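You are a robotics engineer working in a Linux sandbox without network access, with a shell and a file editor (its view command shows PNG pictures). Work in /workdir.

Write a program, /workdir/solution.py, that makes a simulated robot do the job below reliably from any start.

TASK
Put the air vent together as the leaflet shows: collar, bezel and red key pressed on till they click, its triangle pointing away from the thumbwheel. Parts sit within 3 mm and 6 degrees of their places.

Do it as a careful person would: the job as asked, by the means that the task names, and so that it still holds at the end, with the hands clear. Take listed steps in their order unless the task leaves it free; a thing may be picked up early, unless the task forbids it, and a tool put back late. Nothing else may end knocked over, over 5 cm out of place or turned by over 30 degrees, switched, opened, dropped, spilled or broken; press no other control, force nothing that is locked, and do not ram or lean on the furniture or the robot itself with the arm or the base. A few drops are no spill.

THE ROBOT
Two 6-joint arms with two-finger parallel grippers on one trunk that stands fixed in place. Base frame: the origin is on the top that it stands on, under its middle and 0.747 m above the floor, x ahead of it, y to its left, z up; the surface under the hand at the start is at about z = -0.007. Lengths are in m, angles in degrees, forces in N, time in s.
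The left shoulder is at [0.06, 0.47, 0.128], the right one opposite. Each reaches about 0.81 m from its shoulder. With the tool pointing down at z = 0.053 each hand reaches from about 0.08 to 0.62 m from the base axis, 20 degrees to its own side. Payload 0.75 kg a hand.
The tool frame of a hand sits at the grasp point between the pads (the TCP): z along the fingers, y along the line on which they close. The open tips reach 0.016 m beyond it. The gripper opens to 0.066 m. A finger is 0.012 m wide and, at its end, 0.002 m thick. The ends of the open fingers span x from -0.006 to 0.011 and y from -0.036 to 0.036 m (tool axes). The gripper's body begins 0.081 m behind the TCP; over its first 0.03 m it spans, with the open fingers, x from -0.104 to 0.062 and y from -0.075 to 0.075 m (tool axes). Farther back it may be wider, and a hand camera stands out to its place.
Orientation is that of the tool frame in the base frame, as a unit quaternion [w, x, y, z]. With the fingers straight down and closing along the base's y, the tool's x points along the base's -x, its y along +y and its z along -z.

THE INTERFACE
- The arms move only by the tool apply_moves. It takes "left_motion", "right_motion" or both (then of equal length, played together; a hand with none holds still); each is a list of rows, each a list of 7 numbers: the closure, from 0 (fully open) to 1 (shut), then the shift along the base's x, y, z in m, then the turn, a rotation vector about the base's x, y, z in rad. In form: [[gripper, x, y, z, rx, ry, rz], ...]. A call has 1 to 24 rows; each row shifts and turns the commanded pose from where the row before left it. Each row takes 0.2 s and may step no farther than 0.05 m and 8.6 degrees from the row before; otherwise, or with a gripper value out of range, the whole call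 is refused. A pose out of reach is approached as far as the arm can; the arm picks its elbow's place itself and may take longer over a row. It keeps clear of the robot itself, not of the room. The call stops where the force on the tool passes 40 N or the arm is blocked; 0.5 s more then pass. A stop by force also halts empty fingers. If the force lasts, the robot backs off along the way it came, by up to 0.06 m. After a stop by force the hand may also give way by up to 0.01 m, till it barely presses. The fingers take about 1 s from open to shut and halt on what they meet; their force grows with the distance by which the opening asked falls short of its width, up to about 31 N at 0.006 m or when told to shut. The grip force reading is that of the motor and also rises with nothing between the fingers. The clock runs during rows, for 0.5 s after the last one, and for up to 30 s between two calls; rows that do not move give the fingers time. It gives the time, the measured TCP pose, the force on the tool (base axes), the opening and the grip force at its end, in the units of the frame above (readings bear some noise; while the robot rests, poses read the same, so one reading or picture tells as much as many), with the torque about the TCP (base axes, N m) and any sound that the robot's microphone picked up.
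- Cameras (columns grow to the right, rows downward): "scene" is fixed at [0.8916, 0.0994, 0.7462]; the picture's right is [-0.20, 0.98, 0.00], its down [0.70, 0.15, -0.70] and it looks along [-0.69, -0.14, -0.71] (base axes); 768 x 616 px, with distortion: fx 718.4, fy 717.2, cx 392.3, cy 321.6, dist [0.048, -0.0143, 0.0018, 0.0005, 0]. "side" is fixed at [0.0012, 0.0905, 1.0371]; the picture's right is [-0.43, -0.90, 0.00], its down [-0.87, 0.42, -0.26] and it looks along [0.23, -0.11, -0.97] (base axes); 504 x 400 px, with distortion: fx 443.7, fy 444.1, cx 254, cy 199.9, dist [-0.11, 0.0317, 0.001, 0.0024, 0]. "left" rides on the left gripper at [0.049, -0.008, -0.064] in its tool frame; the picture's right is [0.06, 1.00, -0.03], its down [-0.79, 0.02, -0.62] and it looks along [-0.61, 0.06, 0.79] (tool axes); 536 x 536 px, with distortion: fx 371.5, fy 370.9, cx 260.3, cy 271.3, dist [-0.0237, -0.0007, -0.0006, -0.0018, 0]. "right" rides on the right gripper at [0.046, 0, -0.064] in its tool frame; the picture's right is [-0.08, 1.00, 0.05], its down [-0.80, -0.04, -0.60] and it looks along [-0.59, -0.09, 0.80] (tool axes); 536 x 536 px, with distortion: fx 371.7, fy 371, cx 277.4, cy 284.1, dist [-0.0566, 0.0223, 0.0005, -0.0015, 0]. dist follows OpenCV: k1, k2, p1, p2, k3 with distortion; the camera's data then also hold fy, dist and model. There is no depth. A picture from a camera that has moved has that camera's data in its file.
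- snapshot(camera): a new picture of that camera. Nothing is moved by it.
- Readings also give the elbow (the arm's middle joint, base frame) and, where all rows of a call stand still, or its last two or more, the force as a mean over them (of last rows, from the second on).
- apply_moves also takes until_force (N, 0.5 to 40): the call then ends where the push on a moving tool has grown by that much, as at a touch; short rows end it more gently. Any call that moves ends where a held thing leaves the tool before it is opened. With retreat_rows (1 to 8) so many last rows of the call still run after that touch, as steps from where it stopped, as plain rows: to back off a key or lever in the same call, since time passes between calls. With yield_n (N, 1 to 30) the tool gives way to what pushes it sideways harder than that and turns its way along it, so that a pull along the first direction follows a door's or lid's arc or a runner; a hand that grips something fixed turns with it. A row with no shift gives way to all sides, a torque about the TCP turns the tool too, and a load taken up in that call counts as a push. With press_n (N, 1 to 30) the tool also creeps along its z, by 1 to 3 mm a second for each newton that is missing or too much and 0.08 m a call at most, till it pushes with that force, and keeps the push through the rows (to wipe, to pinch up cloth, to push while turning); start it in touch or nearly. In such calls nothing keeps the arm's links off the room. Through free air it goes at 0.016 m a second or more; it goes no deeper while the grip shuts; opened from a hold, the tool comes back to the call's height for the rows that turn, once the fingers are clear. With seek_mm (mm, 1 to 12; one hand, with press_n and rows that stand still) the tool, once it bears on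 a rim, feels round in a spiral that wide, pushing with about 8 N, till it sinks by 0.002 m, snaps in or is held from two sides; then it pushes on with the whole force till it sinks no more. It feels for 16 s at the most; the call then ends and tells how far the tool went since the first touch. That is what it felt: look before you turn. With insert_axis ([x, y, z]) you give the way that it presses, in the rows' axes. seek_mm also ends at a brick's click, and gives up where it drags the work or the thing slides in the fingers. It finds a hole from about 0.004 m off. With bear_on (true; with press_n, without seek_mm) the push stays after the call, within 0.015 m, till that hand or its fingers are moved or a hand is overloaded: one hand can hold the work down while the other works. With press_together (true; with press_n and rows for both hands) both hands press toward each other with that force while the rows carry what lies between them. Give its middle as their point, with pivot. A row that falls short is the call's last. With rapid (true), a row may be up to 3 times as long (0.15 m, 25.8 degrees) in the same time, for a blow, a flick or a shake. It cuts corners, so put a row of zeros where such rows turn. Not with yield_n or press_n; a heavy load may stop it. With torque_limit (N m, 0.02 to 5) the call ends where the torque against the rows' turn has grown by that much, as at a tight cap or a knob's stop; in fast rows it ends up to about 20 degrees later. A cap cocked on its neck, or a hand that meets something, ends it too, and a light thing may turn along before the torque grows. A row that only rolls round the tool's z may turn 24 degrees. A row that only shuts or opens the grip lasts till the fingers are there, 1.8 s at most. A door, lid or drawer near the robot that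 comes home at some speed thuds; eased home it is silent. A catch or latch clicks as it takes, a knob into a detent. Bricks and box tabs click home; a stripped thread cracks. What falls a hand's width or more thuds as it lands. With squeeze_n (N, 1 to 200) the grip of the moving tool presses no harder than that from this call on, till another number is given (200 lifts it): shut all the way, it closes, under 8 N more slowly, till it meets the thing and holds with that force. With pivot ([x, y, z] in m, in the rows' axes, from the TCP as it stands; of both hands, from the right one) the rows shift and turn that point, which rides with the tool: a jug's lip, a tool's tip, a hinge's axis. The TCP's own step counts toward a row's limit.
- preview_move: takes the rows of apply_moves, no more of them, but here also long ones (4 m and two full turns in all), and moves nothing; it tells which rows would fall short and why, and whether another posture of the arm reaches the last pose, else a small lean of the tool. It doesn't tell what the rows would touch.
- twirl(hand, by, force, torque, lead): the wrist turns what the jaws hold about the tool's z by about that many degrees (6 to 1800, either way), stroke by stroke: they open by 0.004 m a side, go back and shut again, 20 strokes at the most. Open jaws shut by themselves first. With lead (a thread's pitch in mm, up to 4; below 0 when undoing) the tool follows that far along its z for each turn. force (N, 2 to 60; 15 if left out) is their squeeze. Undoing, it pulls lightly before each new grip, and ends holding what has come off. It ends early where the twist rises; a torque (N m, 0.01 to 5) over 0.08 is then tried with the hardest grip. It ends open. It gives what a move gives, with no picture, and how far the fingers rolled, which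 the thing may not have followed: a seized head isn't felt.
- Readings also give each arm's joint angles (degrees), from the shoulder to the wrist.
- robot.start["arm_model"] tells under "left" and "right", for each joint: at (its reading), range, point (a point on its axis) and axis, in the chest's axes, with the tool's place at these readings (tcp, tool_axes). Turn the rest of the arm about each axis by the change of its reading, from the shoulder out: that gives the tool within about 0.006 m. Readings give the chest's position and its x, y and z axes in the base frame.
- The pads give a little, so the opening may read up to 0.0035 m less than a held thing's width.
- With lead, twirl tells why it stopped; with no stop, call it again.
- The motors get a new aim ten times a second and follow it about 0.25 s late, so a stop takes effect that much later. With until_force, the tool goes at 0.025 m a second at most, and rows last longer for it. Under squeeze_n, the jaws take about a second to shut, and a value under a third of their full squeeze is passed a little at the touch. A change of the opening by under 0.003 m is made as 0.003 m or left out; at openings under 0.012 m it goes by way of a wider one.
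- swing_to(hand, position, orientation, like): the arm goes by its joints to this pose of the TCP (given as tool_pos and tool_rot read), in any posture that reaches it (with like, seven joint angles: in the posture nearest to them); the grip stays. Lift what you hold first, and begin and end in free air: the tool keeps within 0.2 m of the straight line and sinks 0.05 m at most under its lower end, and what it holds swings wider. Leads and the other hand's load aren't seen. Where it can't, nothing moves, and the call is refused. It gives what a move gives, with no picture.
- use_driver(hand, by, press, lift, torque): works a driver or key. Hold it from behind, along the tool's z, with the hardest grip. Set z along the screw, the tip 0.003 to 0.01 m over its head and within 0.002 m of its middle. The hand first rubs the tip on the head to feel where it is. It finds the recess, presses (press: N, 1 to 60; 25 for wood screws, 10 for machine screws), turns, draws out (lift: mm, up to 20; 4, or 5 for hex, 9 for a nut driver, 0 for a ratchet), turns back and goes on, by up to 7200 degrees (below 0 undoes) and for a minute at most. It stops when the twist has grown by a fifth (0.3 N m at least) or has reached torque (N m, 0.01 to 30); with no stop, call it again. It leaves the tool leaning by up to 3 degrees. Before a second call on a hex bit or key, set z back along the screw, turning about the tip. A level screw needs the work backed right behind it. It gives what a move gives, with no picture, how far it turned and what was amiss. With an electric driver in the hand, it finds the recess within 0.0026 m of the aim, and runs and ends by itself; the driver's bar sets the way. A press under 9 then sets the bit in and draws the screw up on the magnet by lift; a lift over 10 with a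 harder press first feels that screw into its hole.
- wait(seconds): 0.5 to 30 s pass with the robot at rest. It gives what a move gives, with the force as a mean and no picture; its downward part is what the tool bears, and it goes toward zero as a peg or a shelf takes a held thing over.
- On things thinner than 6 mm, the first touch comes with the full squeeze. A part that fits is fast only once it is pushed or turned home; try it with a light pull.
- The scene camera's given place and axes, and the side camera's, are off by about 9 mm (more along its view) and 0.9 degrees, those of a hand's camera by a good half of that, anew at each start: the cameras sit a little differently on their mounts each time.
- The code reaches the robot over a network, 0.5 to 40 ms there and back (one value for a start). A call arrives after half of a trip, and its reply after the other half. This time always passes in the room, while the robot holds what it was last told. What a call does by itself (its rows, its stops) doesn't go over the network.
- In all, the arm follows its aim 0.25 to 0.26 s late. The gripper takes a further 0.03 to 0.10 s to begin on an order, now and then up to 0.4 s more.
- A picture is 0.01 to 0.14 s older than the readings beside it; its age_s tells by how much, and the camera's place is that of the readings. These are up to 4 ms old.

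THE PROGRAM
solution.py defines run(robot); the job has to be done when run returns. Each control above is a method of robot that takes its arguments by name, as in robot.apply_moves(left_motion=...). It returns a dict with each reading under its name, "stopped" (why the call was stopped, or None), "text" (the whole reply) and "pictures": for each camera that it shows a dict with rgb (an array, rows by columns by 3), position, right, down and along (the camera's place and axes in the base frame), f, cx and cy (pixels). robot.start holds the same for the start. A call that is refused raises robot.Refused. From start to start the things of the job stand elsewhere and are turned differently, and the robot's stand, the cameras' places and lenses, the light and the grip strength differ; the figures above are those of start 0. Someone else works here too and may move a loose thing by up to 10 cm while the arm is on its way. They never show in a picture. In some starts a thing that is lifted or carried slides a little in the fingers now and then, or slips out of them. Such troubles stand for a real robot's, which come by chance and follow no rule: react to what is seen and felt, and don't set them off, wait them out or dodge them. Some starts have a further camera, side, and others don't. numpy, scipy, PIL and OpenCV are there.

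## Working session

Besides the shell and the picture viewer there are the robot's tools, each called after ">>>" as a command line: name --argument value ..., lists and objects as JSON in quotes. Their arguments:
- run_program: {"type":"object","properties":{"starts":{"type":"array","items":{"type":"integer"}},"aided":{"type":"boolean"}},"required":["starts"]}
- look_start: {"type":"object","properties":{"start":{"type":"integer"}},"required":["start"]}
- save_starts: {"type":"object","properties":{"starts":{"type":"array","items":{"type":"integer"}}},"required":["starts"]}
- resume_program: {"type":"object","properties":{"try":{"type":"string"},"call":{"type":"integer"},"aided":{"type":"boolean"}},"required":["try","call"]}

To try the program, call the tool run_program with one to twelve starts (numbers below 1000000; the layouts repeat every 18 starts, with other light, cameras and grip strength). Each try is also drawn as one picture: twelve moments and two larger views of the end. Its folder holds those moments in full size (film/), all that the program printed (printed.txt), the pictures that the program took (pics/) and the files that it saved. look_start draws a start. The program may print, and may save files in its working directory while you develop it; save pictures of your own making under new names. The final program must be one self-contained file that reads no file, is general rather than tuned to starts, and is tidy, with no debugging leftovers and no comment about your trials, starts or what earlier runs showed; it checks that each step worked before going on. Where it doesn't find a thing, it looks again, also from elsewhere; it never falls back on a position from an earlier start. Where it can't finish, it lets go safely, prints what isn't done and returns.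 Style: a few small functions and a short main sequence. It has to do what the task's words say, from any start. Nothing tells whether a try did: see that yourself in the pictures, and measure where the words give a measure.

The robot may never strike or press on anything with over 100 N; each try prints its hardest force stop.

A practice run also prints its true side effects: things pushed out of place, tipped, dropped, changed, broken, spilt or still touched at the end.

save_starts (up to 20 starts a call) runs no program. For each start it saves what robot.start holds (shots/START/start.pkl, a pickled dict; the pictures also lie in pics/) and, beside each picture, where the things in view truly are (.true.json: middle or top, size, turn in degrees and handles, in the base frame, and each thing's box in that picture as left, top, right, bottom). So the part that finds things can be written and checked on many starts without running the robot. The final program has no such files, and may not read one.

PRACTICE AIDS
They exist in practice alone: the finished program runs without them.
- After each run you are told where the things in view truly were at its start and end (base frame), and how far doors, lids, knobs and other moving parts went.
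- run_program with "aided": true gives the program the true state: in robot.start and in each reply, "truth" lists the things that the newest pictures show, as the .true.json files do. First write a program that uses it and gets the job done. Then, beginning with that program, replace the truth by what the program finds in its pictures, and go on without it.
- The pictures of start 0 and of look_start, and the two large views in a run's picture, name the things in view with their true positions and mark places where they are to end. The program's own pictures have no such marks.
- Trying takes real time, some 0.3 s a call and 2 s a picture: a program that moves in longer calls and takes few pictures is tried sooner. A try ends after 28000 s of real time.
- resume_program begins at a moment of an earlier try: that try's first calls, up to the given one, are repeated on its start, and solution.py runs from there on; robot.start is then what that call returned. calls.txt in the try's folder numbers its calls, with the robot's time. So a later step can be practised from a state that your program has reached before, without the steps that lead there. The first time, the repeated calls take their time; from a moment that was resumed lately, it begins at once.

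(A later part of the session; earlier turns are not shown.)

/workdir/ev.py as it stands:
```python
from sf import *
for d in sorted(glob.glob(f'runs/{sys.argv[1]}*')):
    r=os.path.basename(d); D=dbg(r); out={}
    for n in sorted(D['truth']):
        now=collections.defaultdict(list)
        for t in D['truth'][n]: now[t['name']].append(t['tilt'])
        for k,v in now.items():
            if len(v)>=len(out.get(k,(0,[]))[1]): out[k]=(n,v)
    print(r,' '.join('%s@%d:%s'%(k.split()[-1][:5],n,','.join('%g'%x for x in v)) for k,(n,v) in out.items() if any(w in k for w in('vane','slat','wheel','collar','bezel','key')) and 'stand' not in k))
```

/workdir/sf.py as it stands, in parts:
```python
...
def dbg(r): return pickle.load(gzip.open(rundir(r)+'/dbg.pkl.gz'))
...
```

>>> run_program --starts '[325,329,330,341,332,333]' --aided true

```text
start 325: the program ran to its end; ended at 927 s after 868 calls; force stops 0; side effects: none; picture: runs/025_start325/film.png
truly, at the start (base frame, m): short vane middle [0.035, 0.251, 0.013], turned 170.0 degrees; short vane middle [0.029, 0.219, 0.013], turned 170.0 degrees; short vane middle [0.024, 0.187, 0.013], turned 170.0 degrees; short vane middle [0.018, 0.155, 0.013], turned 170.0 degrees; short vane middle [0.013, 0.123, 0.013], turned 170.0 degrees; long slat middle [0.27, -0.266, 0.013], turned 129.0 degrees; tabbed slat middle [0.222, -0.304, 0.016], turned 129.0 degrees; long slat middle [0.198, -0.323, 0.013], turned 129.0 degrees; long slat middle [0.246, -0.285, 0.013], turned 129.0 degrees; thumbwheel middle [0.06, -0.072, 0.008], turned -3.0 degrees; vent collar middle [0.194, 0.245, 0.009], turned -73.0 degrees; vent bezel middle [0.449, -0.265, 0.0], turned -178.0 degrees; hazard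 key middle [0.275, 0.025, -0.003], turned -82.0 degrees; leaflet middle [0.478, 0.089, 0.123], turned -76.0 degrees; wheel stand middle [0.313, -0.073, 0.005], turned -96.0 degrees; vent housing middle [0.156, -0.005, 0.017], turned -76.0 degrees
truly, at the end (base frame, m): short vane middle [0.14, 0.064, 0.029], turned -166.0 degrees; short vane middle [0.146, 0.038, 0.029], turned -166.0 degrees; short vane middle [0.152, 0.013, 0.029], turned -166.0 degrees; short vane middle [0.158, -0.013, 0.029], turned -166.0 degrees; short vane middle [0.164, -0.039, 0.029], turned 14.0 degrees; long slat middle [0.161, 0.014, 0.061], turned 103.0 degrees; tabbed slat middle [0.143, 0.01, 0.064], turned 103.0 degrees; long slat middle [0.178, 0.018, 0.061], turned -77.0 degrees; long slat middle [0.125, 0.006, 0.061], turned 103.0 degrees; thumbwheel middle [0.159, -0.081, 0.064], turned -76.0 degrees; vent collar middle [0.156, -0.005, 0.049], turned -77.0 degrees; vent bezel middle [0.156, -0.005, 0.072], turned -77.0 degrees; hazard key middle [0.195, -0.072, 0.083], turned -76.0 degrees; slat stand middle [0.233, -0.295, 0.005], turned -51.0 degrees; detailing brush middle [0.425, 0.447, 0.001], turned -81.0 degrees; wheel stand middle [0.313, -0.073, 0.005], turned -96.0 degrees
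vane 51 L:1.2 p1.6 i0.9
vane 109 L:0.0 p1.7 i0.8
vane 155 L:0.0 p4.3 p0.9 i0.7
vane 226 L:0.0 p5.0 p1.8 i0.8
vane 298 L:0.6 p3.9 i0.6
collar 342 L:0.0 p1.8 i0.6 F10 snap
tabbed slat 424 R:1.2 p2.3 i0.8
slat 488 R:0.4 p2.2 i0.6
slat 541 R:0.3 p0.8 i0.9
slat 596 R:1.4 p1.1 i1.0
thumbwheel 656 R:2.3 p1.1 i0.8
bezel 704 R:1.5 p2.3 i0.7 F9 snap
key 792 R:1.4 p1.5 i0.4 F11 snap
868 1294

start 329: the program ran to its end; ended at 980 s after 1237 calls; force stops 0; side effects: none; picture: runs/025_start329/film.png
truly, at the start (base frame, m): short vane middle [0.159, -0.212, 0.012], turned 165.0 degrees; short vane middle [0.15, -0.243, 0.012], turned 165.0 degrees; short vane middle [0.142, -0.274, 0.012], turned 165.0 degrees; short vane middle [0.134, -0.304, 0.012], turned 165.0 degrees; short vane middle [0.125, -0.335, 0.012], turned 165.0 degrees; long slat middle [0.134, 0.224, 0.012], turned 92.0 degrees; tabbed slat middle [0.163, 0.225, 0.015], turned -88.0 degrees; long slat middle [0.104, 0.223, 0.012], turned 92.0 degrees; long slat middle [0.193, 0.225, 0.012], turned -88.0 degrees; thumbwheel middle [0.137, -0.075, 0.008], turned 92.0 degrees; vent collar middle [0.401, 0.222, 0.009], turned -89.0 degrees; vent bezel middle [0.371, -0.31, 0.0], turned -81.0 degrees; hazard key middle [0.151, 0.064, -0.003], turned -91.0 degrees; wheel stand middle [0.397, -0.052, 0.005], turned -144.0 degrees; vent housing middle [0.252, -0.039, 0.017], turned -94.0 degrees; leaflet middle [0.574, -0.093, 0.124], turned -91.0 degrees
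truly, at the end (base frame, m): short vane middle [0.258, 0.028, 0.028], turned -4.0 degrees; short vane middle [0.256, 0.002, 0.028], turned -4.0 degrees; short vane middle [0.254, -0.023, 0.028], turned 176.0 degrees; short vane middle [0.252, -0.049, 0.028], turned -4.0 degrees; long slat middle [0.262, -0.024, 0.059], turned 86.0 degrees; tabbed slat middle [0.244, -0.023, 0.062], turned -94.0 degrees; long slat middle [0.28, -0.026, 0.059], turned 86.0 degrees; long slat middle [0.226, -0.022, 0.059], turned -94.0 degrees; thumbwheel middle [0.233, -0.111, 0.062], turned 86.0 degrees; vent collar middle [0.252, -0.04, 0.048], turned -94.0 degrees; vent bezel middle [0.252, -0.04, 0.07], turned -94.0 degrees; hazard key middle [0.268, -0.114, 0.081], turned -94.0 degrees; vane stand middle [0.142, -0.273, 0.005], turned -16.0 degrees; slat stand middle [0.149, 0.221, 0.005], turned -88.0 degrees; vent housing middle [0.252, -0.04, 0.017], turned -94.0 degrees; detailing brush middle [0.582, 0.402, 0.0], turned -36.0 degrees
vane 55 R:0.0 p1.5 i0.4
vane 102 R:0.0 p1.0 i0.6
vane 156 R:0.8 p2.4 i0.4
vane 212 R:1.2 p1.9 i0.6
vane 271 R:2.5 p1.9 i0.6
collar 342 L:0.8 p1.8 i0.5 F13 snap
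tabbed slat 418 L:0.0 p2.2 i0.8
slat 470 L:0.4 p2.5 i0.7
slat 522 L:0.4 p0.8 i0.4
slat 572 L:0.5 p2.0 i0.8
thumbwheel 624 R:0.0 p0.9 i0.4
bezel 671 R:0.9 p3.6 i0.5 F11 snap
key 759 R:3.6 p1.1 R:0.2 p1.0 i1.5 F15 snap
1237 1414

start 330: the program ran to its end; ended at 992 s after 918 calls; force stops 0; side effects: none; picture: runs/025_start330/film.png
truly, at the start (base frame, m): short vane middle [0.315, 0.244, 0.011], turned 178.0 degrees; short vane middle [0.313, 0.212, 0.011], turned 178.0 degrees; short vane middle [0.312, 0.181, 0.011], turned 178.0 degrees; short vane middle [0.311, 0.149, 0.011], turned 178.0 degrees; short vane middle [0.31, 0.117, 0.011], turned 178.0 degrees; long slat middle [0.278, -0.373, 0.011], turned -95.0 degrees; tabbed slat middle [0.189, -0.365, 0.014], turned 85.0 degrees; long slat middle [0.248, -0.37, 0.011], turned 85.0 degrees; long slat middle [0.219, -0.368, 0.011], turned -95.0 degrees; thumbwheel middle [0.444, -0.048, 0.007], turned -70.0 degrees; vent collar middle [0.456, 0.175, 0.008], turned -78.0 degrees; vent bezel middle [0.404, -0.296, 0.0], turned -106.0 degrees; hazard key middle [0.082, 0.121, -0.003], turned -32.0 degrees; vent housing middle [0.3, -0.069, 0.016], turned -92.0 degrees; vane stand middle [0.312, 0.181, 0.004], turned -2.0 degrees; wheel stand middle [0.419, -0.11, 0.004], turned -104.0 degrees
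truly, at the end (base frame, m): short vane middle [0.303, -0.001, 0.027], turned 177.0 degrees; short vane middle [0.302, -0.027, 0.027], turned 177.0 degrees; short vane middle [0.301, -0.052, 0.027], turned 177.0 degrees; short vane middle [0.3, -0.078, 0.027], turned 177.0 degrees; short vane middle [0.299, -0.103, 0.027], turned -3.0 degrees; long slat middle [0.309, -0.053, 0.058], turned 87.0 degrees; tabbed slat middle [0.291, -0.051, 0.061], turned -93.0 degrees; long slat middle [0.273, -0.052, 0.058], turned 87.0 degrees; long slat middle [0.327, -0.054, 0.058], turned 87.0 degrees; thumbwheel middle [0.282, -0.14, 0.061], turned -92.0 degrees; vent collar middle [0.299, -0.069, 0.047], turned -93.0 degrees; vent bezel middle [0.299, -0.069, 0.069], turned -93.0 degrees; hazard key middle [0.318, -0.142, 0.08], turned -93.0 degrees; slat stand middle [0.235, -0.368, 0.004], turned -95.0 degrees; vane stand middle [0.312, 0.18, 0.004], turned -2.0 degrees; vent housing middle [0.299, -0.069, 0.016], turned -93.0 degrees
vane 55 R:2.7 p1.0 i1.0
vane 105 R:3.3 p0.4 i0.5
vane 154 L:1.9 p1.0 i0.9
vane 203 L:0.4 p1.0 i0.8
vane 252 L:0.0 p2.8 i0.4
collar 303 L:1.4 p1.9 i0.4 F11 snap
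tabbed slat 386 R:1.6 p1.8 i0.4
slat 445 R:0.4 p1.0 i0.7
slat 506 R:0.4 p1.1 i0.8
slat 557 R:1.2 p1.0 i0.8
thumbwheel 618 R:0.8 p0.5 i0.7
bezel 670 R:0.9 p6.6 p8.0 p3.7 i0.2 F14 snap
key 837 R:2.1 p0.8 i0.3 F6 snap
918 1416

start 341: the program ran to its end; ended at 1131 s after 1055 calls; force stops 0; side effects: none; picture: runs/025_start341/film.png
truly, at the start (base frame, m): short vane middle [0.248, 0.211, 0.015], turned 165.0 degrees; short vane middle [0.24, 0.181, 0.015], turned 165.0 degrees; short vane middle [0.232, 0.151, 0.015], turned 165.0 degrees; short vane middle [0.225, 0.12, 0.015], turned 165.0 degrees; short vane middle [0.217, 0.09, 0.015], turned 166.0 degrees; long slat middle [0.283, -0.354, 0.015], turned -100.0 degrees; tabbed slat middle [0.226, -0.343, 0.018], turned -100.0 degrees; long slat middle [0.197, -0.338, 0.015], turned 80.0 degrees; long slat middle [0.254, -0.349, 0.015], turned 80.0 degrees; thumbwheel middle [0.109, -0.342, 0.011], turned -151.0 degrees; vent collar middle [0.41, 0.241, 0.012], turned -49.0 degrees; vent bezel middle [0.379, -0.284, 0.003], turned -95.0 degrees; hazard key middle [0.118, -0.139, 0.0], turned -36.0 degrees; detailing brush middle [0.607, 0.368, 0.005], turned -39.0 degrees; slat stand middle [0.24, -0.346, 0.008], turned -100.0 degrees; vent housing middle [0.276, -0.09, 0.019], turned -90.0 degrees
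truly, at the end (base frame, m): short vane middle [0.275, -0.124, 0.031], turned 179.0 degrees; short vane middle [0.276, -0.098, 0.031], turned 179.0 degrees; short vane middle [0.276, -0.073, 0.031], turned 179.0 degrees; short vane middle [0.276, -0.047, 0.031], turned -1.0 degrees; short vane middle [0.276, -0.022, 0.031], turned 0.0 degrees; long slat middle [0.284, -0.073, 0.061], turned -91.0 degrees; tabbed slat middle [0.266, -0.073, 0.064], turned -91.0 degrees; long slat middle [0.302, -0.074, 0.061], turned 89.0 degrees; long slat middle [0.249, -0.073, 0.061], turned 90.0 degrees; thumbwheel middle [0.261, -0.16, 0.064], turned -91.0 degrees; vent collar middle [0.275, -0.089, 0.05], turned -91.0 degrees; vent bezel middle [0.275, -0.089, 0.072], turned -91.0 degrees; hazard key middle [0.296, -0.161, 0.083], turned -91.0 degrees; slat stand middle [0.239, -0.345, 0.008], turned -100.0 degrees; vent housing middle [0.275, -0.089, 0.019], turned -91.0 degrees; vane stand middle [0.233, 0.151, 0.008], turned -14.0 degrees
vane 89 L:2.0 p5.4 p1.2 i0.7 R:0.0 p3.2 i0.6
vane 211 R:3.8 p1.9 i0.7
vane 261 R:2.5 p1.0 i0.8
vane 308 L:1.1 p1.3 i0.3
vane 361 L:0.0 p1.5 i0.7
collar 414 L:1.4 p3.1 i0.8 F5 snap
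tabbed slat 494 R:0.6 p1.2 i0.8
slat 546 R:0.4 p1.2 i0.8
slat 601 R:0.0 p1.1 i0.6
slat 648 R:0.9 p1.2 i0.5
thumbwheel 702 R:1.8 p4.7 p5.0 p4.6 p4.9 R:1.8 p0.8 i0.9
bezel 892 R:0.9 p2.3 i0.3 F11 snap
key 977 R:0.6 p0.7 i0.3 F12 snap
1055 1540

start 332: the program ran to its end; ended at 975 s after 925 calls; force stops 0; side effects: none; picture: runs/025_start332/film.png
truly, at the start (base frame, m): short vane middle [0.218, 0.329, 0.014], turned -159.0 degrees; short vane middle [0.23, 0.298, 0.014], turned -159.0 degrees; short vane middle [0.242, 0.267, 0.014], turned 22.0 degrees; short vane middle [0.254, 0.237, 0.014], turned -159.0 degrees; short vane middle [0.266, 0.206, 0.014], turned -159.0 degrees; long slat middle [0.193, -0.274, 0.014], turned 90.0 degrees; tabbed slat middle [0.162, -0.274, 0.017], turned 90.0 degrees; long slat middle [0.255, -0.274, 0.014], turned 90.0 degrees; long slat middle [0.224, -0.274, 0.014], turned 90.0 degrees; thumbwheel middle [0.137, -0.149, 0.009], turned 84.0 degrees; vent collar middle [0.375, 0.276, 0.01], turned -85.0 degrees; vent bezel middle [0.422, -0.418, 0.001], turned 160.0 degrees; hazard key middle [0.39, 0.037, -0.002], turned -12.0 degrees; vent housing middle [0.25, -0.019, 0.019], turned -83.0 degrees; wheel stand middle [0.42, -0.053, 0.006], turned -103.0 degrees; vane stand middle [0.242, 0.267, 0.006], turned 21.0 degrees
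truly, at the end (base frame, m): short vane middle [0.241, 0.052, 0.03], turned -173.0 degrees; short vane middle [0.245, 0.025, 0.03], turned -173.0 degrees; short vane middle [0.248, -0.001, 0.03], turned 7.0 degrees; short vane middle [0.251, -0.028, 0.03], turned -173.0 degrees; short vane middle [0.255, -0.054, 0.03], turned -173.0 degrees; long slat middle [0.22, -0.005, 0.063], turned 97.0 degrees; tabbed slat middle [0.239, -0.003, 0.066], turned -83.0 degrees; long slat middle [0.275, 0.002, 0.063], turned -83.0 degrees; long slat middle [0.257, -0.001, 0.063], turned 97.0 degrees; thumbwheel middle [0.245, -0.096, 0.066], turned -83.0 degrees; vent collar middle [0.25, -0.019, 0.051], turned -83.0 degrees; vent bezel middle [0.25, -0.019, 0.074], turned -83.0 degrees; hazard key middle [0.282, -0.091, 0.086], turned -83.0 degrees; slat stand middle [0.208, -0.274, 0.006], turned -91.0 degrees; vane stand middle [0.242, 0.269, 0.006], turned 21.0 degrees; vent housing middle [0.25, -0.019, 0.019], turned -83.0 degrees
vane 55 L:1.3 p1.0 i0.7
vane 104 L:0.0 p1.2 i0.9
vane 154 L:0.0 p0.9 i0.7
vane 203 L:0.0 p0.9 i0.7
vane 252 L:0.6 p5.1 p2.0 i0.9
collar 328 L:0.8 p3.4 i0.3 F9 snap
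the fingers did not close on the tabbed slat; looking again
tabbed slat 408 R:0.5 !421 R:1.0 p1.4 i0.6
slat 508 R:0.9 p1.6 i0.6
slat 565 R:0.2 p1.5 i0.6
slat 620 R:0.3 p1.4 i0.2
thumbwheel 678 R:0.0 p8.2 p1.2 i0.5
bezel 755 R:0.9 p2.5 i0.3 F15 snap
key 844 R:3.3 p0.5 i0.4 F11 snap
925 1345

start 333: the program ran to its end; ended at 1045 s after 969 calls; force stops 0; side effects: none; picture: runs/025_start333/film.png
truly, at the start (base frame, m): short vane middle [0.076, 0.285, 0.017], turned -171.0 degrees; short vane middle [0.081, 0.253, 0.017], turned -171.0 degrees; short vane middle [0.085, 0.222, 0.017], turned -171.0 degrees; short vane middle [0.09, 0.19, 0.017], turned -171.0 degrees; short vane middle [0.095, 0.158, 0.017], turned -171.0 degrees; long slat middle [0.078, -0.262, 0.017], turned 100.0 degrees; tabbed slat middle [0.107, -0.257, 0.02], turned 100.0 degrees; long slat middle [0.167, -0.246, 0.017], turned 100.0 degrees; long slat middle [0.137, -0.251, 0.017], turned 100.0 degrees; thumbwheel middle [0.324, 0.013, 0.012], turned 154.0 degrees; vent collar middle [0.232, 0.225, 0.013], turned -78.0 degrees; vent bezel middle [0.346, -0.27, 0.005], turned -97.0 degrees; hazard key middle [0.318, 0.129, 0.002], turned 151.0 degrees; wheel stand middle [0.391, -0.09, 0.011], turned -113.0 degrees; leaflet middle [0.521, 0.025, 0.128], turned -82.0 degrees; vent housing middle [0.195, -0.024, 0.022], turned -82.0 degrees
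truly, at the end (base frame, m): long slat middle [0.219, -0.003, 0.064], turned -82.0 degrees; tabbed slat middle [0.184, -0.008, 0.067], turned 98.0 degrees; long slat middle [0.201, -0.006, 0.064], turned 98.0 degrees; long slat middle [0.166, -0.011, 0.064], turned 98.0 degrees; thumbwheel middle [0.192, -0.099, 0.067], turned 98.0 degrees; vent collar middle [0.195, -0.023, 0.053], turned -82.0 degrees; vent bezel middle [0.195, -0.023, 0.075], turned -82.0 degrees; hazard key middle [0.227, -0.093, 0.086], turned -82.0 degrees; slat stand middle [0.121, -0.254, 0.009], turned -80.0 degrees; detailing brush middle [0.453, 0.428, 0.007], turned -58.0 degrees; vane stand middle [0.085, 0.222, 0.009], turned 9.0 degrees; cleaner bottle middle [0.586, -0.502, 0.091], turned -37.0 degrees; wheel stand middle [0.391, -0.09, 0.011], turned -113.0 degrees; vent housing middle [0.195, -0.023, 0.022], turned -82.0 degrees
vane 87 L:0.4 p1.1 i1.1
vane 132 L:0.0 p1.2 i0.8
vane 178 L:0.0 p1.3 i0.7
vane 221 L:0.6 p1.4 i0.3
vane 267 L:1.2 p1.4 i0.7
collar 314 L:0.2 p4.0 p1.7 i1.0 F11 snap
tabbed slat 431 R:0.3 p1.6 i0.6
slat 484 R:0.4 p1.2 i0.7
slat 535 R:0.4 p1.4 i0.4
slat 586 R:1.1 p1.4 i1.0
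thumbwheel 643 R:0.4 p1.5 i1.5
bezel 696 R:0.9 p5.6 p8.9 p2.7 i0.3 F9 snap
key 848 L:2.9 p0.7 R:0.6 p0.7 i1.1 F9 snap
969 1470
```

```bash
cd /workdir && cp -r src old/src_025; python3 ev.py 025; python3 - <<'E'
from sf import *
for r,k in (('025_start341','thumbwheel'),('025_start332','thumbwheel'),('025_start330','bezel'),('025_start333','bezel')):
    D=dbg(r)
    for m in D['misfit']:
        if m[2]==k: print(r[9:],k,m[0],m[1],'%.1f'%m[3],m[4],'%.2f'%m[5])
E
python3 hl.py 025_start341 724 752 thumb | cut -c1-150 | grep -v rows; cat t_all.py | cut -c1-220
```

```text
025_start325 vane@868:0,0,0,0,0 slat@868:0,0,0 slat@868:0 thumb@868:0 colla@868:0 bezel@868:0 key@868:0
025_start329 vane@1237:0,0,0,0,0 slat@1237:0,0,0 slat@1237:0 thumb@1237:0 colla@1237:0 bezel@1237:0 key@1237:0
025_start330 vane@918:0,0,0,0,0 slat@918:0,0,0 slat@918:0 thumb@918:0 colla@918:0 bezel@918:0 key@918:0
025_start332 vane@925:0,0,0,0,0 slat@925:0,0,0 slat@925:0 thumb@925:0 colla@925:0 bezel@925:0 key@925:0
025_start333 vane@956:0,0,0,0,0 slat@969:0,0,0 slat@969:0 thumb@969:0 colla@969:0 bezel@969:0 key@969:0
025_start341 vane@1055:0,0,0,0,0 slat@1055:0,0,0 slat@1055:0 thumb@1055:0 colla@1055:0 bezel@1055:0 key@1055:0
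341 thumbwheel 745 place 4.7 [ 3.45  0.16  4.5  -0.46  0.77 -1.66] 0.71
341 thumbwheel 770 place 5.0 [ 3.31  0.19  4.91 -0.17  0.56 -1.48] 0.71
341 thumbwheel 796 place 4.6 [ 2.56 -0.86  4.36 -1.7   1.04 -1.57] 0.73
341 thumbwheel 821 place 4.9 [ 3.98  0.21  4.86 -0.66 -0.31 -0.69] 0.75
341 thumbwheel 882 place 0.8 [ 1.17 -0.37 -0.27 -1.83  0.98 -0.22] 0.51
341 thumbwheel 889 inspect 0.9 [ 0.95  0.6  -1.29 -0.09 -1.91 -0.16] 0.70
332 thumbwheel 721 place 8.2 [ 1.6   0.15  7.01 -2.84  4.83  0.43] 0.54
332 thumbwheel 745 place 1.2 [ 1.79  0.14 -0.53 -1.84 -0.52  0.13] 0.50
332 thumbwheel 752 inspect 0.5 [ 0.36  0.64 -0.28 -0.5  -0.79 -0.35] 0.53
330 bezel 730 place 6.6 [ 1.52  6.95  5.46  1.36  0.1  -0.54] 0.82
330 bezel 764 place 8.0 [1.32 0.77 3.31 1.17 2.41 0.01] 0.79
330 bezel 802 place 3.7 [ 0.2  -0.64  2.93  0.61 -0.23 -0.07] 0.79
330 bezel 810 inspect 0.2 [-0.07 -0.08  0.09  0.01  0.06 -0.08] 0.87
333 bezel 740 place 5.6 [-0.1   0.27  2.19  0.93  1.77  0.46] 0.77
333 bezel 768 place 8.9 [1.08 1.04 2.72 1.21 3.37 0.12] 0.76
333 bezel 806 place 2.7 [-0.09 -0.81  2.11  0.11 -0.34 -0.01] 0.80
333 bezel 814 inspect 0.3 [-0.01 -0.17  0.15  0.03  0.11 -0.06] 0.86
725 true ([76.0, -13.0, 96.0], 0, 0)
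727 fit thumbwheel  73.2 -13.6  95.4   3.6  -2.2   0.4 0.82 moved   0.4  -0.6  -0.1   3.1  -2.0   0.8 #169 
728 r  73.8 -12.1  98.0 |   1.7   0.9  -3.1   0.4  -0.6  -0.1 | F 0 1 4 w10.5  
729 r  71.4 -10.8  96.2 |   0.1   1.9  -0.6   0.6   0.1  -0.2 | F 1 -1 3 w10.5  
730 r  71.2 -11.3  95.5 |  -0.1   1.4  -0.8   0.2   0.1  -0.2 | F 1 -2 3 w10.5  
731 r  71.3 -12.7  95.6 |  -0.0   0.0   0.0   0.2  -0.2   0.1 | F 0 -1 -2 w10.5  
732 r  73.5 -12.7  89.7 |   1.4   0.0  -2.6   0.2  -0.4   0.1 | F -9 11 -2 w10.5  
733 r  73.9 -11.8  88.8 |   1.0   0.9  -1.1  -0.0  -0.1   0.2 | F -9 11 -2 w10.5  
734 r  74.4 -13.0  86.2 |   0.6  -0.3   0.4  -0.1  -0.1  -0.1 | F -9 11 -3 w10.5  
735 r  79.0 -12.4  79.9 |   4.2   0.5  -2.1   0.4  -0.8   0.6 | F -1 0 5 w10.5  
736 r  79.0 -12.2  79.8 |   3.8   0.6   1.8   0.3  -0.7   0.3 | F 1 -2 10 w10.5  
737 r  78.8 -11.9  79.7 |   3.5   0.9   1.8  -0.1  -0.6  -0.1 | F 5 -4 12 w10.5  
738 r  77.5 -11.7  79.1 |   0.9   0.4   1.8  -0.1   0.1  -0.3 | F 5 -7 6 w10.5  
739 r  76.4 -11.8  78.4 |   1.9   0.7   3.3  -0.2   0.1  -0.4 | F 7 -7 8 w10.5  
740 r  75.2 -12.0  77.4 |   2.9   0.7   4.6  -0.2  -0.3  -0.5 | F 8 -8 12 w10.5  
741 r  75.0 -12.0  77.3 |   2.7   0.7   4.5  -0.1  -0.4  -0.4 | F 2 1 17 w10.5  
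743 true ([78.0, -12.0, 68.0], -1, 4)
745 fit thumbwheel  74.9 -13.5  66.8  -0.5   0.8  -1.7 0.71 moved  -0.2  -0.5  -0.5  -0.2   1.4  -1.2 #172 misfit 4.7
746 r  75.7 -11.8  79.1 |   0.8   0.3  -3.1   0.1  -0.4   0.0 | F -1 1 -8 w10.5  
747 r  75.5 -11.6  85.1 |   0.6   0.5  -2.1   0.2  -0.3  -0.1 | F -2 2 -6 w10.5  
748 r  75.3 -11.2  90.6 |   0.3   0.9  -1.7   0.3  -0.2   0.0 | F -1 1 -7 w10.5  
749 r  75.0 -10.5  96.0 |   0.0   1.5  -1.3   0.4  -0.1   0.0 | F -1 2 -6 w10.5  
751 true ([75.0, -11.0, 99.0], 0, 3)
import sys; runs=sys.argv[1:]; s_=open('t_loc.py').read()
for r in runs:
    sys.argv=['x',r,'key','1','18']; exec(s_[:s_.index('try:')]); out=[]; P={t:t.place for t in b.things}
    kinds=("leaflet","vane stand", "slat stand", "collar", "bezel", "key", "thumbwheel")
    for t in b.things:
        if t.kind in kinds: t.place=pose((0,0,-500))
    for kind in kinds:
        t=next(t for t in b.things if t.kind==kind); ok=locate(b,t,V)
        out.append('%s %s%.0fmm %s'%(kind[:4],'' if ok and t.upright else 'BAD ',apart(P[t],t.pose)[0],rivals()))
    print(r[9:],' | '.join(out),round(time.time()-t0),flush=True)
```

```bash
cd /workdir && cat mk.sh && wc -l src/* && diff -r src old/src_025 && echo same && ls
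```

```text
#!/bin/bash
# usage: mk.sh tail.py  -> solution.py
cd /workdir; cat src/[a-y]_*.py "$@" > solution.py; python3 -m py_compile solution.py && wc -l solution.py
   73 src/a_geom.py
  101 src/b_model.py
   43 src/b_parts.py
  188 src/c_vision.py
   43 src/d_kin.py
   47 src/e_fingers.py
  119 src/f_arm.py
  162 src/g_bench.py
  169 src/h_find.py
  131 src/i_work.py
  210 src/j_handle.py
  122 src/k_main.py
 1408 total
same
__pycache__
bias.py
bundle.py
ctl.py
data
dev.py
ed.py
ev.py
ex
gs.py
heard.py
hl.py
kp.py
ky.py
lg.py
mf.py
mk.sh
mont.py
old
pics
pl.py
runs
sf.py
shots
sl.py
sl2.py
solution.py
src
start0
t.py
t2.py
t3.py
t_all.py
t_cal.py
t_empty.py
t_err.py
t_find.py
t_h.py
t_leaf.py
t_leaf2.py
t_loc.py
t_mount.py
t_plan.py
t_pri.py
t_pri2.py
t_pv.py
t_seq.py
t_sight.py
tr.py
tt.py
v
```

```bash
cd /workdir && cat src/k_main.py src/j_handle.py
```

```text
# ---------------------------------------------------------------- when a step fails

def free_hands(bench):
    """Opens the fingers a little and lifts both hands clear."""
    for arm in bench.arms:
        for part in [t for t in bench.things if t.base is arm]:
            part.put(part.pose)
        arm.relax()
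        arm.open_to(arm.width + 9)
        arm.rise(20)
    for arm in bench.arms:
        bench.park(arm)


def lies_on_vent(bench, part):
    """Looks for a part round about the spot on the vent where it was going, if it got that far."""
    spot = part.tried[-1].spot
    if spot.base is not bench.housing or norm(gap(part.pose, bench.housing.pose)[:2]) > 100:
        return False
    if part.base is not bench.housing:
        part.put(raised(spot.pose, 4), bench.housing)
    for arm in bench.arms:
        observe(bench, arm, part)
    for spread in (doubt(2, 3), doubt(4, 6)):
        found = fit(vent_views(bench), part.shape, part.pose, spread, bench.around(part, part.pose))
        if found.score > 0.5 and np.mean(bench.room(part, found.pose) == 0) < 0.12:
            part.put(found.pose, bench.housing)
            return True
    return False


def find_again(bench, part):
    """Looks for a part on the vent and all over the table. A vane or slat on neither may have stayed in its stand."""
    rack = part.slot and part.slot.base
    if not (rack and part.base is rack) and (part.tried and lies_on_vent(bench, part) or locate(bench, part)):
        return
    if rack:
        before = rack.pose
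        part.put(part.slot.pose, rack)
        if locate(bench, rack):
            rack.put(rack.pose @ pose(yaw=180 * (apart(before, rack.pose)[1] > 90)))
            return
    raise Trouble(f"the {part.kind} was not found")


def stand_up(bench, part):
    moves = (hanging_moves if part.kind in BLADES else rolling_moves)(bench, part)
    carry(bench, part, min(moves, key=lambda move: move.cost))
    if part.kind == "tabbed slat" and part.base:
        pinch(bench, part.slot.pose @ part.tried[0].turn, part.tried[0])


# ---------------------------------------------------------------- the job

def advance(bench, part, seat):
    """Moves a part once, and tells whether it is then home."""
    if not bench.clicked:
        spot = carry(bench, part, next_move(bench, part, seat))
        if spot.base is bench.housing and not bench.clicked:
            inspect(bench, part, spot)
        if spot is not seat:
            return False
    part.put(seat.pose, seat.base)
    latch(bench, part)
    return True


def install(bench, part, seat):
    bench.sounds.clear()
    for _ in range(8):
        lost = not part.upright
        try:
            if lost:
                stand_up(bench, part)
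            elif advance(bench, part, seat):
                return
        except Trouble as trouble:
            print(f"{trouble}; looking again")
            free_hands(bench)
            lost = not bench.clicked
        if lost:
            find_again(bench, part)
    raise Trouble(f"the {part.kind} would not go in")


def unjam(bench, slat):
    """Takes the slats that jam the tabbed one back to their stand. Gives the steps that have to be done again."""
    covered = any(t.kind == "bezel" and t.base is bench.housing for t in bench.things)
    beside = [t for t in bench.things if t.kind == "slat" and apart(t.pose, slat.pose)[0] < 25]
    if covered or not beside or max(len(t.tried) for t in beside) > 5:
        print("The tabbed slat may still be leaning.")
        return []
    steps = [("slat", Spot(t.place, t.base)) for t in beside]
    for neighbour in beside:
        install(bench, neighbour, neighbour.slot)
    pinch(bench, slat.pose, slat.tried[-1])
    straighten(bench, slat)
    return steps


def seats(bench):
    """The leaflet's steps, with the vanes' seats that are farthest from their stand taken first."""
    steps = [(kind, Spot(stretched(seat, bench.scale), bench.housing)) for kind, seat in STEPS]
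    return sorted(steps[:5], key=lambda step: -apart(step[1].pose, bench.loose("vane stand").pose)[0]) + steps[5:]


def run(robot):
    bench, steps = Bench(robot), STEPS
    try:
        take_stock(bench)
        steps, tabbed = seats(bench), bench.loose("tabbed slat")
        while steps:
            kind, seat = steps[0]
            install(bench, bench.loose(kind), seat)
            steps.pop(0)
            if tabbed.base is bench.housing and not straighten(bench, tabbed):
                steps = unjam(bench, tabbed) + steps
    except (Trouble, robot.Refused) as trouble:
        print(f"Stopped: {trouble}. Not done: {', '.join(kind for kind, _ in steps)}.")
    free_hands(bench)


# ---------------------------------------------------------------- handling a part

# Half the length and half the width of what a part rests on.
BEARINGS = {"vane": (38, 0), "slat": (70, 0), "tabbed slat": (70, 0), "thumbwheel": (14, 0), "collar": (90, 41),
            "bezel": (90, 41), "key": (12, 10)}
# Where the parts that click on are pressed. A frame only rocks unless both its ends are pressed.
PRESS_POINTS = {"collar": [(-84, 0, 36), (84, 0, 36)], "bezel": [(-84, 0, 14), (84, 0, 14)], "key": [(0, 0, 13)]}


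def misfit(part, spot):
    """How far the part's worst end or corner is from its rest. It has play sideways, and can hardly be too low."""
    points = np.array([(x, y, 0) for x in (-1, 1) for y in (-1, 1)]) * [*BEARINGS[part.kind], 0]
    off = apply(part.pose, points) - apply(spot.pose, points)
    return max(off[:, 2].max(), (np.abs(off) * [0.7, 0.7, 0.5]).max())


def holds(move):
    return max(move.width / 2 - 0.6, move.width - 5) < move.arm.width < move.width + 3.2


def sight(bench, arm, part, shift, least):
    """Refits a part on the table, or the stand that bears it, in a picture from this hand, if it is there."""
    spread = doubt((shift, shift, 1.5), (0.4, 0.4, shift * 0.6))
    return part.base is bench.housing or bench.update(part.base or part, [bench.look(arm)], spread, least)


def approach(bench, part, move):
    """Brings the hand over a part, looking first between wide open fingers and then from close by."""
    arm, tool = move.arm, move.turn @ move.tool
    bench.park(bench.other(arm))
    T = first_free(bench, arm, (raised(part.pose @ tool, by) for by in (100, 120, 80, 60)))
    if T is not None:
        arm.closure = 0.0
        bench.travel(arm, T)
        if not sight(bench, arm, part, 10, 0.55):
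            return False
    arm.closure = 1 - (move.width + (7 if part.base is bench.housing else 11)) / 66
    bench.travel(arm, raised(part.pose @ tool, 35))
    return sight(bench, arm, part, *((3, 0.4) if T is None else (1.5, 0.3)))


def pass_on_tab(bench, rack):
    """Takes the next likeliest slat for the tabbed one."""
    slats = [t for t in bench.things if t.base is rack]
    for slat, T in zip(slats, np.roll([t.slot.place for t in slats], -1, axis=0)):
        slat.place = slat.slot.place = T


def pick(bench, part, move):
    """Grips a part and lifts it. Gives the spot where it was."""
    arm = move.arm
    if not arm:
        raise Trouble(f"neither hand can get at the {part.kind}")
    part.tried.append(move)
    if not approach(bench, part, move):
        raise Trouble(f"the {part.kind} is not where it was")
    part.place = part.place @ move.turn
    arm.glide(raised(part.pose @ move.tool, 18), 1.5)
    arm.glide(part.pose @ move.tool)
    origin, slide = Spot(part.place, part.base), to_step(inv(arm.pose) @ part.pose @ move.tool)
    arm.open_to(0)
    if not holds(move):
        if part.kind == "tabbed slat" and part.base is part.slot.base and 1 < arm.width < 5:
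            pass_on_tab(bench, part.base)
        raise Trouble(f"the fingers did not close on the {part.kind}")
    part.put(arm.pose @ from_step(slide * [1, 0, 1, 0, 1, 0]) @ inv(move.tool), arm)
    arm.rise(24)
    return origin


def observe(bench, arm, part):
    """Brings a free hand to where it sees a part from the side. From the arm's own line only the vanes show that."""
    yaws = (0,) if part.kind == "vane" else (24, 16, 8, 0)
    T = first_free(bench, arm, (vantage(arm, part.pose[:3, 3] - [0, 0, 12], 310, -yaw * arm.chain.senses[0], pitch)
                                for pitch in (-28, -20, -12) for yaw in yaws))
    if T is not None and apart(arm.pose, T)[0] > 30:
        arm.closure = 0.0
        bench.travel(arm, T)


def watch(bench, part, move):
    """Refits the part in the hand, since it may have slid."""
    arm = move.arm
    views = [bench.look(arm)] + bench.aligned([bench.look(bench.other(arm)), bench.picture("scene")])
    spread = doubt((1.5, 0.6, 2.5), (3, 6, 0.8), arm.pose, gap(arm.pose @ TIP, part.pose)[:3])
    if not (holds(move) and bench.update(part, views, spread, 0.25)):
        raise Trouble(f"the {part.kind} is not in the hand")


def place(bench, part, move, spot, side):
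    """Tries to bring the part in the hand into a spot, and tells whether it went in."""
    arm, entry = move.arm, gates(bench, part, spot, side)[0][0]
    try:
        bench.travel(arm, raised(entry, 12) @ inv(part.place))
        if spot.base is bench.housing:
            observe(bench, bench.other(arm), part)
        elif spot.base:
            sight(bench, arm, spot, 4, 0.45)
        watch(bench, part, move)
        for n, (T, force) in enumerate(gates(bench, part, spot, side)):
            if not bench.clicked:
                push = None if force is None else np.r_[force, np.cross(gap(arm.pose, part.pose)[:3], force)]
                arm.glide(T @ inv(part.place), 0.8 if n == 1 else 1.3, push)
        arm.relax()
        watch(bench, part, move)
    except Trouble:
        if not holds(move):
            raise
        arm.relax()
        return bench.clicked
    return bench.clicked or misfit(part, spot) < 4


def carry(bench, part, move):
    """Takes a part to its spot, or back to where it was if it won't go in. Gives the spot where it was let go of."""
    arm, spot, origin = move.arm, move.spot, pick(bench, part, move)
    near = np.sign(move.tool[1, 3]) if part.kind == "bezel" else 1  # its far side would give way in the shallow grip
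    for side in (near, near, -near, near):
        if place(bench, part, move, spot, side):
            break
        arm.rise(20)
    else:
        spot = origin
        place(bench, part, move, spot, 1)
    part.put(spot.pose, spot.base)
    arm.open_to(arm.width + 8)
    arm.rise(20)
    return spot


def vent_views(bench):
    return bench.aligned([bench.look(arm) for arm in bench.arms] + [bench.picture("scene")])


def inspect(bench, part, spot):
    """Makes sure that a part which has been let go of on the vent has stayed in its spot."""
    if not bench.update(part, vent_views(bench), doubt((1.5, 1.5, 2.5), 2), 0.35) or misfit(part, spot) > 2.6:
        raise Trouble(f"the {part.kind} does not sit right")
    part.put(spot.pose, spot.base)


def tipped(bench, slat):
    views, poses = vent_views(bench), [slat.pose @ pose(roll=by) for by in (0, 45, -45, 80, -80)]
    fits = [polish(views, slat.shape, T, T, doubt(1, (4, 1, 1), T), bench.around(slat, T)) for T in poses]
    return np.argmax([f.score for f in fits]) > 0


def pinch(bench, T, move):
    """Closes the fingers beside the tab of a slat that belongs at T, which stands it upright."""
    arm, tool = move.arm, T @ pose((28, 0, -9)) @ move.tool
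    bench.park(bench.other(arm))
    arm.closure = 1 - 24 * bench.scale / 66
    bench.travel(arm, raised(tool, 35))
    for height in (18, 0):
        arm.glide(raised(tool, height), 1.5)
    for width in (5, 12):
        arm.open_to(width)
    arm.rise(24)


def straighten(bench, slat, tries=2):
    """Rights the tabbed slat if it has been knocked (the others swing back by themselves). Tells if it is upright."""
    if not tipped(bench, slat):
        return True
    if tries:
        pinch(bench, slat.pose, slat.tried[-1])
        observe(bench, bench.other(slat.tried[-1].arm), slat)
    return tries > 0 and straighten(bench, slat, tries - 1)


def pressing_pose(bench, arm, point, lean):
    """The shut fingertips on a point of the vent, with the hand leaning away from the other one."""
    yaw = yaw_of(bench.housing.pose) + 180 * (apply(inv(bench.housing.pose), arm.chain.points[1])[0] < 0)
    return pose(point, yaw, lean) @ DOWN @ inv(TIP)


def press(bench, part):
    """Presses on a part, a little harder each time, till a latch is heard."""
    points = sorted(apply(part.pose, np.array(PRESS_POINTS[part.kind]) * bench.scale), key=lambda p: -p[1])
    arms = bench.arms if points[1:] else [min(bench.arms, key=lambda arm: norm(arm.chain.points[1] - points[0]))]
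    heard = len(bench.sounds)
    for arm in bench.arms:
        bench.park(arm)
    for arm, point in zip(arms, points):
        arm.closure, T = 1.0, pressing_pose(bench, arm, point, 15 if points[1:] else 0)
        bench.travel(arm, raised(T, 22))
        for height in (10, 3):
            arm.glide(raised(T, height), 1.2)
    rests = [(arm, arm.joints + arm.sag(arm.joints)) for arm in arms]
    for force, (arm, rest) in itertools.product(range(4, 34, 4), rests):
        if not bench.sounds[heard:] and norm(arm.force) < 31:
            arm.send([rest - arm.chain.forward(rest)[1][2] * force / STIFFNESS] * 3)
    for arm, rest in rests:
        arm.send([rest] * 2)
    for arm in arms:
        arm.rise(12)


def latch(bench, part):
    """Presses a part on, if it is one that clicks, and then whatever was heard to come undone meanwhile."""
    stack = [t for t in bench.things if t.kind in PRESS_POINTS and t.base is bench.housing]
    if part in stack and not bench.clicked:
        press(bench, part)
    for top in stack[1:] or stack:
        if "pop" in bench.sounds and bench.latches < (part in stack):
            press(bench, top)
    if bench.latches < (part in stack):
        raise Trouble("a latch has come undone" if "pop" in bench.sounds else f"the {part.kind} did not click")
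```

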